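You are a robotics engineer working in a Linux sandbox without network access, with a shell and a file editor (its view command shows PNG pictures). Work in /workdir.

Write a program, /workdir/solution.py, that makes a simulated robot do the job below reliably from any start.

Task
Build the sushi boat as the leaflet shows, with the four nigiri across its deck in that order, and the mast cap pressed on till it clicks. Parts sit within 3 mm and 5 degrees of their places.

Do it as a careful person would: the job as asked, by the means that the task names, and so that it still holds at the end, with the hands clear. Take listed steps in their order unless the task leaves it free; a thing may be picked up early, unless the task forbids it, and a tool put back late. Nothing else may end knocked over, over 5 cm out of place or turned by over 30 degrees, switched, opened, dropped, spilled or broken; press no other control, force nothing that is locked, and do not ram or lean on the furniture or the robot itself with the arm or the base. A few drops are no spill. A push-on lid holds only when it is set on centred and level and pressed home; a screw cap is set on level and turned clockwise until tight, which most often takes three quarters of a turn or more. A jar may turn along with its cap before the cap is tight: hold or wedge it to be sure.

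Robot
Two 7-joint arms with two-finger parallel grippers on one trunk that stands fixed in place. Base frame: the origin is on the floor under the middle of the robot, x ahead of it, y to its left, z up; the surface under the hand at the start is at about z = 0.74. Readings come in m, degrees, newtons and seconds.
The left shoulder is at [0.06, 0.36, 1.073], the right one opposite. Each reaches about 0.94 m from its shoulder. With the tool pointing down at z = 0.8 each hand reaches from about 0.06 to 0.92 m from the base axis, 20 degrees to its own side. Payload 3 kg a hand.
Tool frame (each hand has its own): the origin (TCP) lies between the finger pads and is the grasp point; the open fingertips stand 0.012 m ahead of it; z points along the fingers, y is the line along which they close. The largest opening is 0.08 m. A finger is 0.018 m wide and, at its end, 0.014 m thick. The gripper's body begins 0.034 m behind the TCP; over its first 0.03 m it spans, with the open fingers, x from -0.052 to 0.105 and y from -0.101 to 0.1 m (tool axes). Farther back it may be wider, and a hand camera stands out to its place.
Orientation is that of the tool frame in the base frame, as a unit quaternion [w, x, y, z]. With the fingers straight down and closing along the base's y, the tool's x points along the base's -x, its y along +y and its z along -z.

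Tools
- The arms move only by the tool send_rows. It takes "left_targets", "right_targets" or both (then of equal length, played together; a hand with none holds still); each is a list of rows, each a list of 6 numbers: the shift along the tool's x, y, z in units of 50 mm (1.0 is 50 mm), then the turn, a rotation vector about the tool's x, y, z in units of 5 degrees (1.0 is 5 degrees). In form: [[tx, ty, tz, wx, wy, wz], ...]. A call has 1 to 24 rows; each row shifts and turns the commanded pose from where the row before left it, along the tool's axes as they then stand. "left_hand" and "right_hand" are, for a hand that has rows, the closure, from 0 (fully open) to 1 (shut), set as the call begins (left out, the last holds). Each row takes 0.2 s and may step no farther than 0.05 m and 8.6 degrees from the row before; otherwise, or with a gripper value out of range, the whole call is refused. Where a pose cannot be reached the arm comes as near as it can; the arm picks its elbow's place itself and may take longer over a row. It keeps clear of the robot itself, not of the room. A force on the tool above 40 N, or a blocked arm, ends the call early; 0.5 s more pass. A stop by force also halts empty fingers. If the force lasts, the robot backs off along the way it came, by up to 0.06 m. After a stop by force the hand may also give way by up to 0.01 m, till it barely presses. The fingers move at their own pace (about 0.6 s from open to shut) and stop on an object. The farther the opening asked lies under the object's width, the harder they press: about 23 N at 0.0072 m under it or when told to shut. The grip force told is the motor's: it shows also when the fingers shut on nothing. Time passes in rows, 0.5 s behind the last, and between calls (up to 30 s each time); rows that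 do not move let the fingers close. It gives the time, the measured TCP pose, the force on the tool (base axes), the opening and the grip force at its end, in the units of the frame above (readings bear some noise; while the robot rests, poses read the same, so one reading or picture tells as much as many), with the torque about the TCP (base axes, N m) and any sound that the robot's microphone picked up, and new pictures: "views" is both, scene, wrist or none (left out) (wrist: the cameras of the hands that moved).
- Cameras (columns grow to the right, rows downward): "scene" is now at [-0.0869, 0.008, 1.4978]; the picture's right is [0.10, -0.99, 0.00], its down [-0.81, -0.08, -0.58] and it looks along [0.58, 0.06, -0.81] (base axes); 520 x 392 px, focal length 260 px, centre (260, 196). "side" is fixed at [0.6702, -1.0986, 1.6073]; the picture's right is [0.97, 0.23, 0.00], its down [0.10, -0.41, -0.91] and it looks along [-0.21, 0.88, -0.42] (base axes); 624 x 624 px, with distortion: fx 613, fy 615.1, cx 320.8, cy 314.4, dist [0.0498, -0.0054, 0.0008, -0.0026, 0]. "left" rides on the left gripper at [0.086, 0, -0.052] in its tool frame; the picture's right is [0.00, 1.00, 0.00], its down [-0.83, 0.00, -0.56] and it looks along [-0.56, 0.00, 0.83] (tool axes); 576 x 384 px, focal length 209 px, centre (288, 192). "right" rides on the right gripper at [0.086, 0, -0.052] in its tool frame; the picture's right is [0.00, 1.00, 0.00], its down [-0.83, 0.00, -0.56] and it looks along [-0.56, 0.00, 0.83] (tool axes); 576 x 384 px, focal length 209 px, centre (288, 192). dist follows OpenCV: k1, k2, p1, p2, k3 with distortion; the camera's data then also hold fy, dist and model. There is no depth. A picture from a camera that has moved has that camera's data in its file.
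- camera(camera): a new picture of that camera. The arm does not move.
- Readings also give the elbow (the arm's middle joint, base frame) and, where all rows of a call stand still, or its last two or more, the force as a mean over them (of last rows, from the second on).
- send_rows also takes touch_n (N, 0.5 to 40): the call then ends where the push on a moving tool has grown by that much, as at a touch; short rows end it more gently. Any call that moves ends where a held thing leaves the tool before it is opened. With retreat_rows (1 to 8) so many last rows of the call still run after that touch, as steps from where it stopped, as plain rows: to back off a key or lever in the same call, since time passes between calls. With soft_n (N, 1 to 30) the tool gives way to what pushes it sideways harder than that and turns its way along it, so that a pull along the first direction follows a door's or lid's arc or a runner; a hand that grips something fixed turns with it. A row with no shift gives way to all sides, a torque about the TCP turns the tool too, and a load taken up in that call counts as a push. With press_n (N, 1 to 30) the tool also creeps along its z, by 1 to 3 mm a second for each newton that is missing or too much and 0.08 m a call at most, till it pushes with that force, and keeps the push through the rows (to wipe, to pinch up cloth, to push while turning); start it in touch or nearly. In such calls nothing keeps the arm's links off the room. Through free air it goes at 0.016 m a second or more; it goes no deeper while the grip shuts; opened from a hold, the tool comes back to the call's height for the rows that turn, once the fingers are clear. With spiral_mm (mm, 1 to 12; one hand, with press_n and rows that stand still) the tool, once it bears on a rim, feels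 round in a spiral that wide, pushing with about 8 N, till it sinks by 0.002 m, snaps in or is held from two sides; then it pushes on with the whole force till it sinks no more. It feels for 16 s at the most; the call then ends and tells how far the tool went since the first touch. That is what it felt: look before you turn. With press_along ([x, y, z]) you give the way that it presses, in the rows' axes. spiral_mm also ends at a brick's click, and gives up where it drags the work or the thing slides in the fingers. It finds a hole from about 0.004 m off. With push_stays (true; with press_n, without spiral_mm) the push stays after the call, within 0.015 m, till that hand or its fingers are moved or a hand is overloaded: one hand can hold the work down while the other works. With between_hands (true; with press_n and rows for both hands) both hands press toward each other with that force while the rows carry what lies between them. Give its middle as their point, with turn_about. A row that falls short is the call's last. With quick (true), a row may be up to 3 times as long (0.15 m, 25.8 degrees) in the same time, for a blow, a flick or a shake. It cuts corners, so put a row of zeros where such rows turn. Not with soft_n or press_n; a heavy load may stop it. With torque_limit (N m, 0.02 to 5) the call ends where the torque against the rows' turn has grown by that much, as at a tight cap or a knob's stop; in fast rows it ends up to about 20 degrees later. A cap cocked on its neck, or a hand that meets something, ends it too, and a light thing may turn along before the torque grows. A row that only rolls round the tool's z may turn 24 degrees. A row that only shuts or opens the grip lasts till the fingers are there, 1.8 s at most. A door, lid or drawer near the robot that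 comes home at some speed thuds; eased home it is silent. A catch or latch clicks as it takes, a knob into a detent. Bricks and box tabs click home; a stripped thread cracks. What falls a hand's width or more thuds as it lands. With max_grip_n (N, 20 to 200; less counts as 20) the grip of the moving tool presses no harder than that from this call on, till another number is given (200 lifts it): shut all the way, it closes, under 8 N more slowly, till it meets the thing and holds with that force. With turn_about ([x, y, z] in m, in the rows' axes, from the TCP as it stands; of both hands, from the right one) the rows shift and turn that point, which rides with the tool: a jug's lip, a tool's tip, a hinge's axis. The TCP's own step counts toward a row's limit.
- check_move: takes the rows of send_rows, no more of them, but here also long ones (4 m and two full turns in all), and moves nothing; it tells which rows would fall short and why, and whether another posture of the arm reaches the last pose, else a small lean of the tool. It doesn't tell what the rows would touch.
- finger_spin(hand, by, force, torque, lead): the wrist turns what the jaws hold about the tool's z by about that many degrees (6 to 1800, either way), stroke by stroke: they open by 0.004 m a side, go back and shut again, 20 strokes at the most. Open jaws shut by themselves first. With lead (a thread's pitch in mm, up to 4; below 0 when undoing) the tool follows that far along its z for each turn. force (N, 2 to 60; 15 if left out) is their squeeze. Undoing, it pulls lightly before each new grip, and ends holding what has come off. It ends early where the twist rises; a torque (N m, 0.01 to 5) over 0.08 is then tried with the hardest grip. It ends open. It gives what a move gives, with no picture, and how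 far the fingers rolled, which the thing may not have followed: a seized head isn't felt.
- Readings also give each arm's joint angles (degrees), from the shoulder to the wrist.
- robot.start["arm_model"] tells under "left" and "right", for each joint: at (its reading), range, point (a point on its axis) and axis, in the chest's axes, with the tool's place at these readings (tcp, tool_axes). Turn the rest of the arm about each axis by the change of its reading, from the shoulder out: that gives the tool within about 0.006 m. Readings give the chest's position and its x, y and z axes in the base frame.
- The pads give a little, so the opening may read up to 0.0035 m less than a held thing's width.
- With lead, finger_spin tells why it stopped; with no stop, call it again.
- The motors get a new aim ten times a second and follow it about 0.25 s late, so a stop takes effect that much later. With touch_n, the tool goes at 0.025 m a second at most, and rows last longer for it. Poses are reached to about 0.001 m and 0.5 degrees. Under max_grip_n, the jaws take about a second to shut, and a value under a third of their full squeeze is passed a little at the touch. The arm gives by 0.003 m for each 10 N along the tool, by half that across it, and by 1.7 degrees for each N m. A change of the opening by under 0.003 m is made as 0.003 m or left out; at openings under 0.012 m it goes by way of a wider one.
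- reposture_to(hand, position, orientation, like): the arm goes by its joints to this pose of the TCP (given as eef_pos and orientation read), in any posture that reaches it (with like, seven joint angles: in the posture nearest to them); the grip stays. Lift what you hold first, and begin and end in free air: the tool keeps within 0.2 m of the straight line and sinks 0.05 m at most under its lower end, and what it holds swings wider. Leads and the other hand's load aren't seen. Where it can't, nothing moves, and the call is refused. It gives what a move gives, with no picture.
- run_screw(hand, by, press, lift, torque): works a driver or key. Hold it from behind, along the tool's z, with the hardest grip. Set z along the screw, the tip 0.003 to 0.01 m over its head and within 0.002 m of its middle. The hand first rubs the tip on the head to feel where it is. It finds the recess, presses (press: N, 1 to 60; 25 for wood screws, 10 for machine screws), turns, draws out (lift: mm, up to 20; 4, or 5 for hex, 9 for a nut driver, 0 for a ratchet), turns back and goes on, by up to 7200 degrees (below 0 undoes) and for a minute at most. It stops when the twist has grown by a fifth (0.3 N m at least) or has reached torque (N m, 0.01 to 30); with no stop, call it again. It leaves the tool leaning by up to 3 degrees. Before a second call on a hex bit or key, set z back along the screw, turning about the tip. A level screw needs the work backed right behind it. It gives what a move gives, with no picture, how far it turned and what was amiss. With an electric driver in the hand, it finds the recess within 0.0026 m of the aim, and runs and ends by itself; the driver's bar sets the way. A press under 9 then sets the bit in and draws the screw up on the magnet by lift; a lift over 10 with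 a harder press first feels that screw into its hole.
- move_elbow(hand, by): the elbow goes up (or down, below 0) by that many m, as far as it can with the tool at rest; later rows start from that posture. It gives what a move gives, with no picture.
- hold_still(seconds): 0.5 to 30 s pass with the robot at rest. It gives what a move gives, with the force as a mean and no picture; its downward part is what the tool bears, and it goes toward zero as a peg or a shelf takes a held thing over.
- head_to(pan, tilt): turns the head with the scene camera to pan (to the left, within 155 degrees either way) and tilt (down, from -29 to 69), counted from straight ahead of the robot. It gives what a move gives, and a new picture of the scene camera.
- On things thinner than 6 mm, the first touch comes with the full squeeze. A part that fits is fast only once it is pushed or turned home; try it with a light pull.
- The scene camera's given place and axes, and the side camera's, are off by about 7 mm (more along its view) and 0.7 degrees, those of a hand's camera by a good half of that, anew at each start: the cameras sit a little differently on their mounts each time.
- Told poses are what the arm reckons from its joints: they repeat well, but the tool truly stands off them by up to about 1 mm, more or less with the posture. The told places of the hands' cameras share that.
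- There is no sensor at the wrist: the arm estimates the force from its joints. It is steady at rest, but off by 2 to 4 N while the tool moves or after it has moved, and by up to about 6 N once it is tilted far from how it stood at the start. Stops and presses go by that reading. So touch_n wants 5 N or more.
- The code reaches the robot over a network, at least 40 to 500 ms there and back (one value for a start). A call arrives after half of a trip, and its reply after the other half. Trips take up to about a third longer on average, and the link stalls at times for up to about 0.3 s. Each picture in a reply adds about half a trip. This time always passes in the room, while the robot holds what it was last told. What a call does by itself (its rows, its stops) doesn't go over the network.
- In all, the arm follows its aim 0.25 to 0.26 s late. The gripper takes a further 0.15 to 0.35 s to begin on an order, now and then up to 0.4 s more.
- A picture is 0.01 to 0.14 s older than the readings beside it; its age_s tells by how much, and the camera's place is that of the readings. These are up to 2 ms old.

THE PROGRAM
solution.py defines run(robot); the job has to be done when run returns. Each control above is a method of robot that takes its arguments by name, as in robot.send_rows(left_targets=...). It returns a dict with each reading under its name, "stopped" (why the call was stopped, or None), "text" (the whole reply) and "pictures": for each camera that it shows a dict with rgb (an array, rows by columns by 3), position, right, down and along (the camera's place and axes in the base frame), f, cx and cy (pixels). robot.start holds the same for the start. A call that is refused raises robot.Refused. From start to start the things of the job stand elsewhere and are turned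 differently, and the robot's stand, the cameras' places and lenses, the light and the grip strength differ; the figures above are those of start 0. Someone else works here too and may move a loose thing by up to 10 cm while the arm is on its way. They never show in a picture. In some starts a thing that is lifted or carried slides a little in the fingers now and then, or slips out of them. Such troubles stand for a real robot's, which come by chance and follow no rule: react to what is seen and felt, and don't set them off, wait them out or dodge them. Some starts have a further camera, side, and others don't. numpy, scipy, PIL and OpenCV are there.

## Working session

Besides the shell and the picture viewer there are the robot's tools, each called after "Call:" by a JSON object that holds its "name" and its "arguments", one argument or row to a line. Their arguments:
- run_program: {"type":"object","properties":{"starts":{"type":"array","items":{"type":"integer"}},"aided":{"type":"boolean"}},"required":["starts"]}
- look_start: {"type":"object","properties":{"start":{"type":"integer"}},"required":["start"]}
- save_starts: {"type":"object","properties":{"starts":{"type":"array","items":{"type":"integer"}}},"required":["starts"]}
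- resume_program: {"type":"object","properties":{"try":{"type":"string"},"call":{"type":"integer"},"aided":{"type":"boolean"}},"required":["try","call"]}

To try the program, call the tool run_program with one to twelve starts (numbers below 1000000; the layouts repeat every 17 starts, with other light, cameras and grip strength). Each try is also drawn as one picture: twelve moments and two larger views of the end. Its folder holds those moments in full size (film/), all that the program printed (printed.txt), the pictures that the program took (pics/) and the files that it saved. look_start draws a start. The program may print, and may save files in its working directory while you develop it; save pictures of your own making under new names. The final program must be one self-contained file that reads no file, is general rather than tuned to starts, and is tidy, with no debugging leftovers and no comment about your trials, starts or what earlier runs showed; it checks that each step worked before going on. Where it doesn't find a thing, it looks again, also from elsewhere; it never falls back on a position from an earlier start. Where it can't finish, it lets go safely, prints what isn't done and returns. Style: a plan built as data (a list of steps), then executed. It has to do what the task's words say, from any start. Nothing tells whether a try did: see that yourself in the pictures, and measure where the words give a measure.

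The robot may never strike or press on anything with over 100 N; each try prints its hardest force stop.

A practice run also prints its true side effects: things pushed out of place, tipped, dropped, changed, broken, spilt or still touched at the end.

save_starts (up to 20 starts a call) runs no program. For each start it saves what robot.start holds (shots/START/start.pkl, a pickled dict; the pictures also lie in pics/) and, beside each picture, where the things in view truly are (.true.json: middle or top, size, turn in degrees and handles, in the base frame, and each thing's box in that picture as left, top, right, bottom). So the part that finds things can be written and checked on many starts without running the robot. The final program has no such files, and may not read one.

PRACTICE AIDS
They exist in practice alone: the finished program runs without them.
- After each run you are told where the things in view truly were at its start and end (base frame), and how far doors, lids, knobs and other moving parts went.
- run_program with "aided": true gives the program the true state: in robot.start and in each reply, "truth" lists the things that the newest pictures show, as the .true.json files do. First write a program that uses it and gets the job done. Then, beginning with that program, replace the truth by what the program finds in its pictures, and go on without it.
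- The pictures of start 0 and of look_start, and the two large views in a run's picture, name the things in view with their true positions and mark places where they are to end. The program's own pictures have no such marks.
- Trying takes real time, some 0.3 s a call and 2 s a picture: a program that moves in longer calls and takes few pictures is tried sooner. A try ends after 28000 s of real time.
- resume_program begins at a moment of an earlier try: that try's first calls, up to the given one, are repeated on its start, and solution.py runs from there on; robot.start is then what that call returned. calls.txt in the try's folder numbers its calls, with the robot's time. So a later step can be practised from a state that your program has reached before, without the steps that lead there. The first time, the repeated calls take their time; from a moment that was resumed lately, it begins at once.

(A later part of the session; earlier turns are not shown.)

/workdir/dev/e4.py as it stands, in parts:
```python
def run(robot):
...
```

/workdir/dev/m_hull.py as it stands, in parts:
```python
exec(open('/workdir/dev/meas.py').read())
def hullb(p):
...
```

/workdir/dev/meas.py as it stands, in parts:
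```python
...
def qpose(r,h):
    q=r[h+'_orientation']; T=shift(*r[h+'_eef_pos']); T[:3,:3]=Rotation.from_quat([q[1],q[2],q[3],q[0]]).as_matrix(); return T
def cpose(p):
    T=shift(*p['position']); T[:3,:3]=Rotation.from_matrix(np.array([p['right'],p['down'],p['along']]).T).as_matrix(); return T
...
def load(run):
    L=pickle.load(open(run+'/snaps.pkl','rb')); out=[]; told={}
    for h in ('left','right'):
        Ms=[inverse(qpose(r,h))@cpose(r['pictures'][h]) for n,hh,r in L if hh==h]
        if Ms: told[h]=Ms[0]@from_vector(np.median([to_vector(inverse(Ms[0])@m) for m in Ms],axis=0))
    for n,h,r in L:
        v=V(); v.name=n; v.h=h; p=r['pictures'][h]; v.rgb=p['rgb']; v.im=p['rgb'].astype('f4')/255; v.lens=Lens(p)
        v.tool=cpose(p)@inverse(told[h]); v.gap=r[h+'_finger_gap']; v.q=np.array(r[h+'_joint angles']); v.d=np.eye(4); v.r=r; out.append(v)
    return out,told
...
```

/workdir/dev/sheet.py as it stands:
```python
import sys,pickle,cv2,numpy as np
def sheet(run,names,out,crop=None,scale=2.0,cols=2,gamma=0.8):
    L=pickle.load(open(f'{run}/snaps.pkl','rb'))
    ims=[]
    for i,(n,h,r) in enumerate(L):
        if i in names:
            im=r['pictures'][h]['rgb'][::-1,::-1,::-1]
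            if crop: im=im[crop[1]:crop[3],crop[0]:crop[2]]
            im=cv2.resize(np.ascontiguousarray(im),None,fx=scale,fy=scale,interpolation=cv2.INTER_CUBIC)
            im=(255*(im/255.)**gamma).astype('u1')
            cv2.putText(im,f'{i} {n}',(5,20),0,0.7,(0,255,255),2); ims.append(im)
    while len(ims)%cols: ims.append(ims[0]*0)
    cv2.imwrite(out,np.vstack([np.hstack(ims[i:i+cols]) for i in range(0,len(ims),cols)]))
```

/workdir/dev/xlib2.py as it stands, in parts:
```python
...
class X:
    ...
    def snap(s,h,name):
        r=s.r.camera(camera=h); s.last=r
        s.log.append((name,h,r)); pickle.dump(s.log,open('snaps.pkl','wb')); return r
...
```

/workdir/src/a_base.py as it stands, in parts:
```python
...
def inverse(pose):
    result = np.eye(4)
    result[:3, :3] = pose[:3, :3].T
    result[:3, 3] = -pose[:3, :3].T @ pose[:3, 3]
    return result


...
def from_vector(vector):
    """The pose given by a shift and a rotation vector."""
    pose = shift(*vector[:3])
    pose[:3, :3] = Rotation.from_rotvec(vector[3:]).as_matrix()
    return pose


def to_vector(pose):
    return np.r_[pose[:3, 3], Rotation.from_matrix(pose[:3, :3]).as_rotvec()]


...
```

View /workdir/v/a.png

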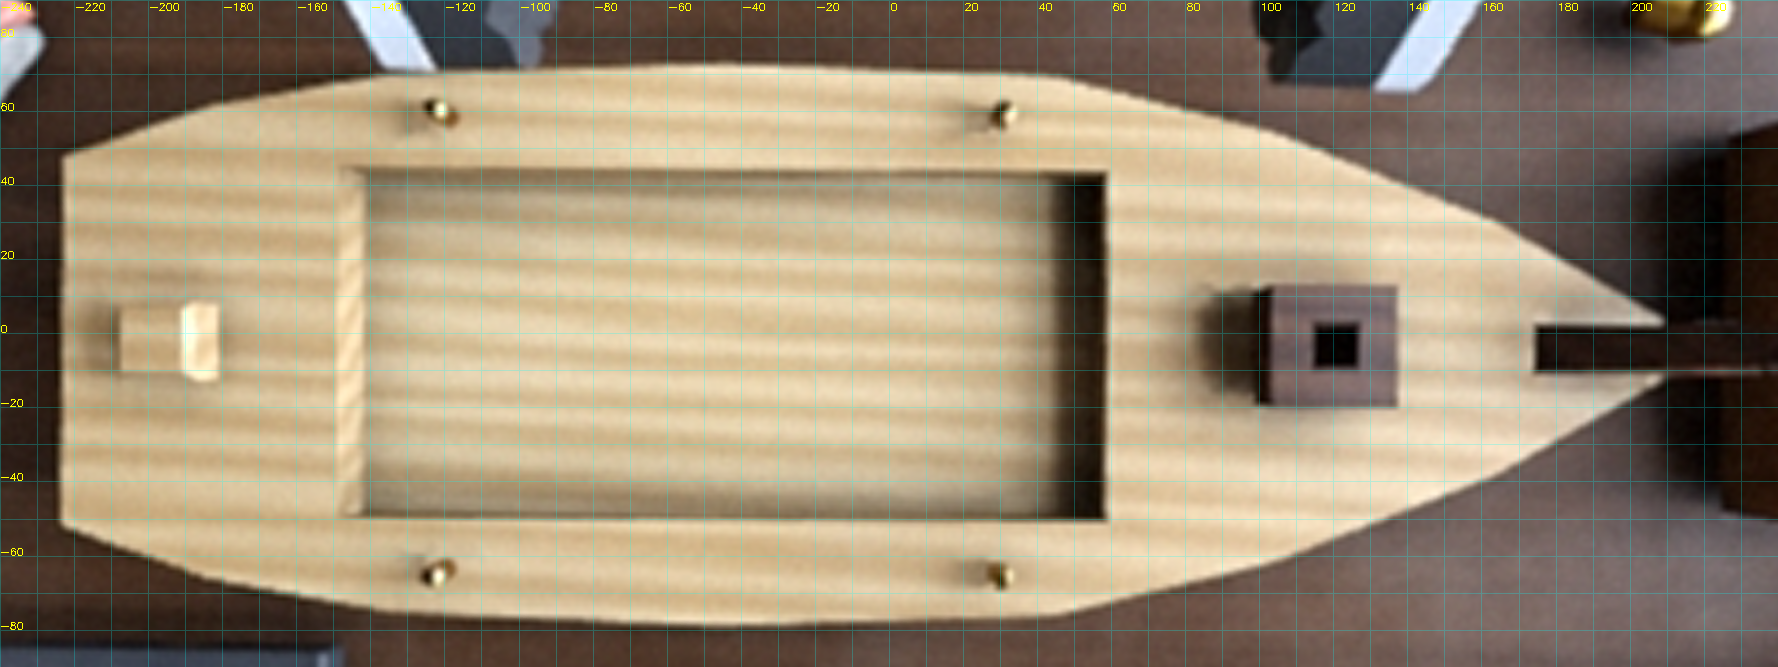

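```bash
cd /workdir && python3 - <<'EOF'
import pickle
L=pickle.load(open('runs/006_start2/snaps.pkl','rb'))
r=L[0][2]; print(r.keys()); print(r['text']); print(r['truth'][0])
s=open('dev/meas.py').read()
s=s.replace("""        Ms=[inverse(qpose(r,h))@cpose(r['pictures'][h]) for n,hh,r in L if hh==h]
        if Ms: told[h]=Ms[0]@from_vector(np.median([to_vector(inverse(Ms[0])@m) for m in Ms],axis=0))
""","""        st=pickle.load(open('/workdir/shots/%s/start.pkl'%run.split('start')[-1],'rb')); told[h]=inverse(qpose(st,h))@cpose(st['pictures'][h])
""").replace("v.gap=r[h+'_finger_gap']; v.q=np.array(r[h+'_joint angles']);","v.gap=r.get(h+'_finger_gap',float(n.split('_')[1]) if n.startswith('finger') else 0.08);")
open('dev/meas.py','w').write(s)
s=open('dev/xlib2.py').read()
s=s.replace("r=s.r.camera(camera=h); s.last=r","r={**s.last,**s.r.camera(camera=h)}")
open('dev/xlib2.py','w').write(s)
EOF
python3 dev/m_hull.py
```

```text
dict_keys(['stopped', 'text', 'taken', 'truth', 'pictures'])
taken
{'name': 'boat hull', 'centre': [0.605, 0.024, 0.782], 'size': [0.452, 0.152, 0.085], 'yaw': -90.0, 'tilt': 0, 'foot_top_z': [0.74, 0.825]}
n 21000 rms px 0.54 pose [605.3   25.54 791.14] [-90.15   0.12  -0.03]

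n 23150 rms px 0.15 pose [605.11  28.42 791.47] [-89.99   0.    -0.08]
r0=-147.71(0.06)  r1=62.42(0.16)  rw=48.03(0.03)  depth=11.94(0.02)  pegx=-190.87(0.04)  peg=10.05(0.03)  pegt=8.01(0.03)  pegh1=7.87(0.06)  pegh=9.91(0.06)  sock=16.00(0.02)  sockh=13.98(0.03)  sockx=117.57(0.19)  hole=6.14(0.03)  pin0=-117.76(0.08)  pin1=32.47(0.15)  piny=61.63(0.04)  pinr=2.89(0.02)  pinh=10.03(0.04)  y0=50.15(0.05)  x1=-182.79(0.33)  y1=64.22(0.10)  x2=-132.53(0.33)  y2=73.25(0.06)  x3=-42.48(0.54)  y3=76.30(0.05)  x4=47.45(0.27)  y4=73.23(0.05)  x5=107.33(0.43)  y5=58.34(0.14)  x6=167.27(0.42)  y6=34.36(0.18)  x7=217.59(0.30)  y7=5.33(0.12)
6.804372310638428
left [-0.49  0.35 -2.4  -0.05  0.34 -0.07] [ 87.56   0.91 -53.89]
right [-2.51  1.32 -4.16  0.09  0.16 -0.1 ] [ 87.24  -2.01 -55.09]
left hull_0_0_80 [-0.14 -0.26 -0.16  0.02  0.    0.01]
left hull_0_0_50 [-0.06  0.    0.05  0.   -0.01  0.01]
left hull_0.08_-60_60 [-0.33  0.17 -0.04  0.   -0.01  0.02]
left hull_0.1_-90_70 [-0.45  0.44 -0.07 -0.02 -0.04 -0.  ]
left hull_0_50_65 [ 0.55 -0.09 -0.07  0.01  0.03  0.01]
left hull_0.05_-150_70 [-0.29  0.62  0.15 -0.05 -0.02 -0.01]
left hull_-0.17_0_56 [ 0.13 -0.21  0.18  0.01  0.01 -0.01]
left hull_-0.05_0_56 [-0.03 -0.27  0.14  0.01 -0.01  0.01]
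left hull_0.07_0_56 [ 0.04 -0.31  0.1   0.02  0.04 -0.  ]
left hull_0.17_0_56 [ 0.07 -0.12 -0.08  0.01  0.03 -0.01]
left hull_0.15_0_85 [-0.13 -0.01  0.06  0.02  0.    0.01]
left hull_0.15_-90_45 [-0.17  0.41  0.11 -0.02 -0.02 -0.  ]
left hull_-0.1_0_35 [ 0.55 -0.42 -0.07  0.01  0.01 -0.  ]
left hull_0.12_0_35 [ 0.28  0.04 -0.33 -0.02 -0.03 -0.01]
right hull_0_0_80 [ 0.27 -0.04  0.07 -0.01  0.02 -0.02]
right hull_0_0_50 [-0.05  0.03 -0.18  0.   -0.04  0.01]
right hull_-0.08_60_60 [-0.38 -0.13  0.05  0.   -0.01 -0.01]
right hull_-0.1_90_70 [-0.05 -0.36 -0.12  0.02  0.    0.01]
right hull_0_-50_65 [ 0.39  0.01 -0.09  0.01  0.03 -0.01]
right hull_-0.05_150_70 [-0.16 -0.79  0.26  0.08 -0.    0.02]
right hull_-0.17_0_56 [-0.06 -0.01  0.03  0.    0.   -0.  ]
right hull_-0.05_0_56 [ 0.01  0.09 -0.08 -0.02 -0.01 -0.01]
right hull_0.07_0_56 [ 0.18  0.09 -0.04 -0.03 -0.01 -0.01]
right hull_0.17_0_56 [ 0.05  0.46  0.08 -0.02  0.   -0.01]
right hull_-0.12_0_85 [ 0.53 -0.12  0.11  0.    0.02  0.02]
right hull_-0.15_90_45 [-0.7  -0.14  0.41 -0.01  0.03 -0.01]
right hull_-0.1_0_35 [-0.09  0.25 -0.23 -0.02 -0.02  0.01]
right hull_0.12_0_35 [ 0.07  0.65 -0.27 -0.03 -0.01 -0.01]
```

View /workdir/v/a.png

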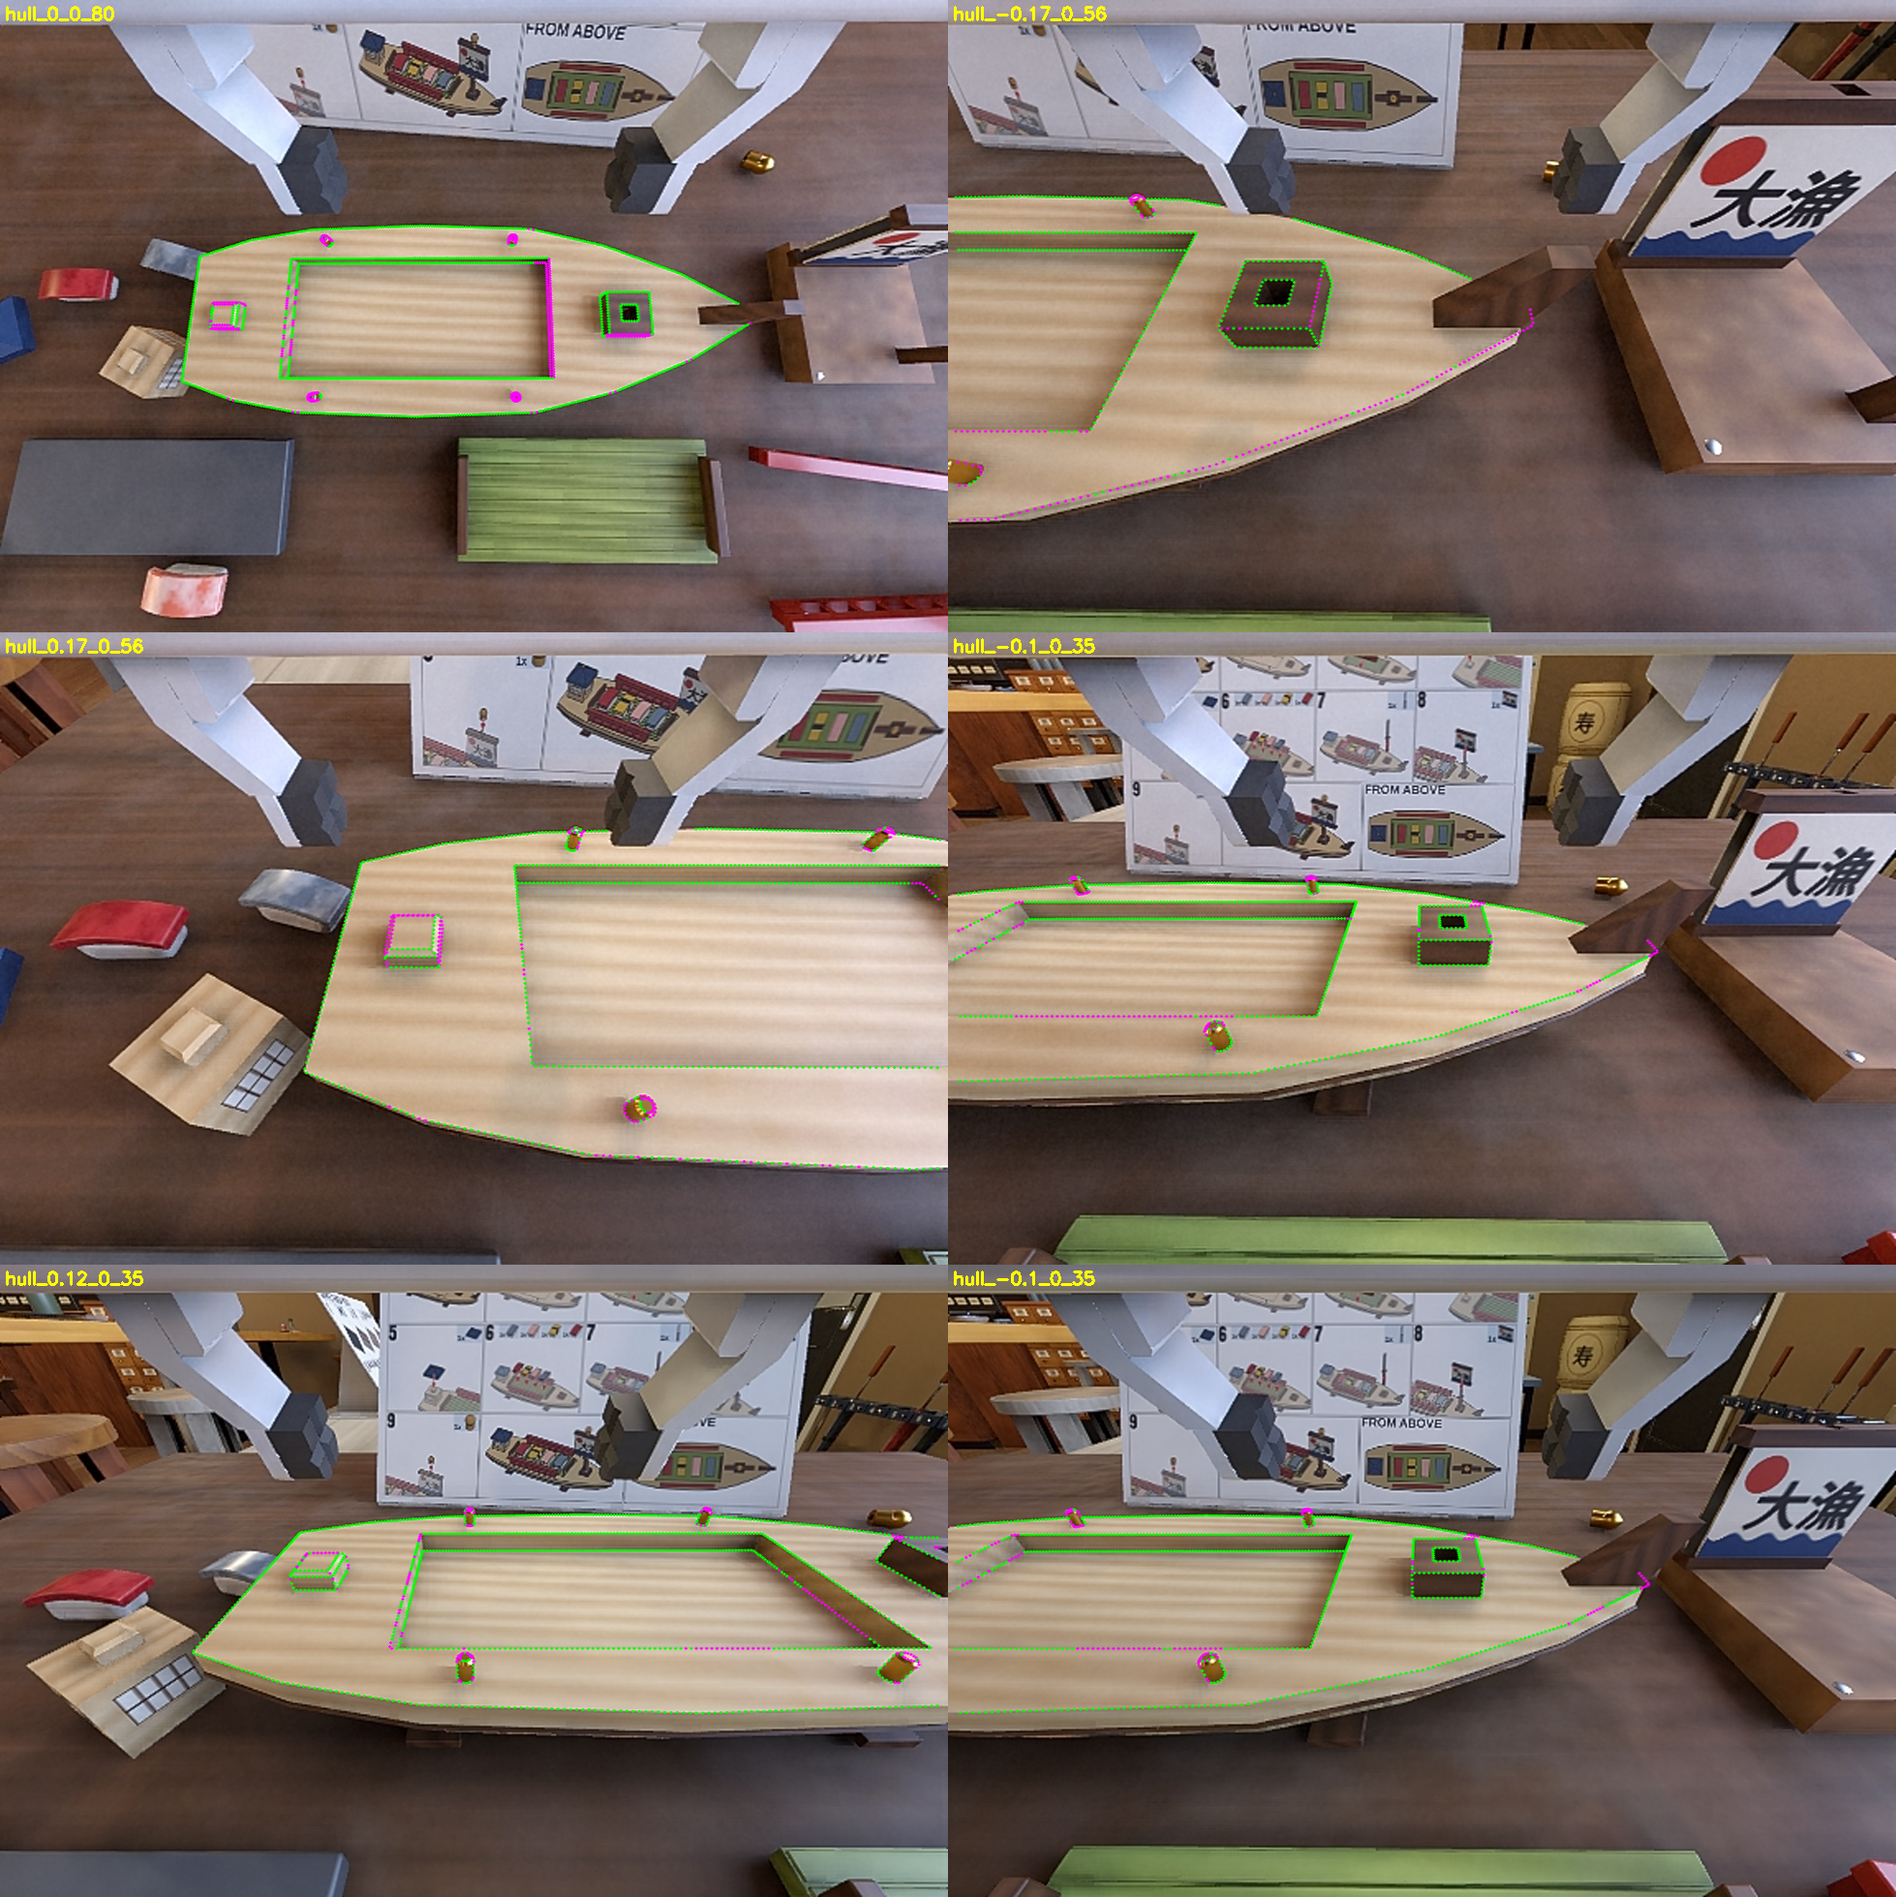

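```bash
cd /workdir; python3 -c "
import sys; sys.path.insert(0,'dev')
from sheet import *
r='runs/006_start2'
L=pickle.load(open(r+'/snaps.pkl','rb'))
print([(i,l[0]) for i,l in enumerate(L) if not l[0].startswith('hull')])
f=[i for i,l in enumerate(L) if l[0].startswith('finger')]
sheet(r,[f[0],f[2],f[3],f[7]],'v/a.png',crop=(158,10,418,150),scale=3.5,cols=2)
f=[i for i,l in enumerate(L) if l[0].startswith('boat cabin')]+[i for i,l in enumerate(L) if l[0].startswith('mast cap')]
sheet(r,f,'v/b.png',crop=(238,142,338,242),scale=3.8,cols=5)
f=[i for i,l in enumerate(L) if l[0].startswith('stand')]
sheet(r,f,'v/c.png',crop=(228,82,348,332),scale=3,cols=5)
"
```

```text
[(14, 'finger_0.08'), (15, 'finger_0.05'), (16, 'finger_0.025'), (17, 'finger_0.0'), (18, 'boat cabin_-26.0_45'), (19, 'boat cabin_-116.0_45'), (20, 'boat cabin_64.0_60'), (21, 'boat cabin_-71.0_35'), (22, 'boat cabin_-206.0_70'), (23, 'boat cabin_0_88'), (24, 'cabin roof_24.0_45'), (25, 'cabin roof_-66.0_45'), (26, 'cabin roof_114.0_60'), (27, 'cabin roof_-21.0_35'), (28, 'cabin roof_-156.0_70'), (29, 'cabin roof_0_88'), (30, 'prawn nigiri_-94.0_45'), (31, 'prawn nigiri_86.0_60'), (32, 'prawn nigiri_0_88'), (33, 'omelette nigiri_-70.0_45'), (34, 'omelette nigiri_110.0_60'), (35, 'omelette nigiri_0_88'), (50, 'finger_0.08'), (51, 'finger_0.05'), (52, 'finger_0.025'), (53, 'finger_0.0'), (54, 'bamboo deck_0_56'), (55, 'bamboo deck_0_85'), (56, 'bamboo deck_90_50'), (57, 'bamboo deck_40_45'), (58, 'bamboo deck_0_38'), (59, 'boat railing_0_56'), (60, 'boat railing_0_85'), (61, 'boat railing_80_60'), (62, 'mast cap_0_56'), (63, 'mast cap_-29_50'), (64, 'stand_0_40'), (65, 'stand_0_25'), (66, 'stand_60_40'), (67, 'stand_-60_40'), (68, 'stand_0_56'), (69, 'stand_0_80'), (70, 'stand_-70_60'), (71, 'stand_90_60'),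 (72, 'stand_170_70')]
```

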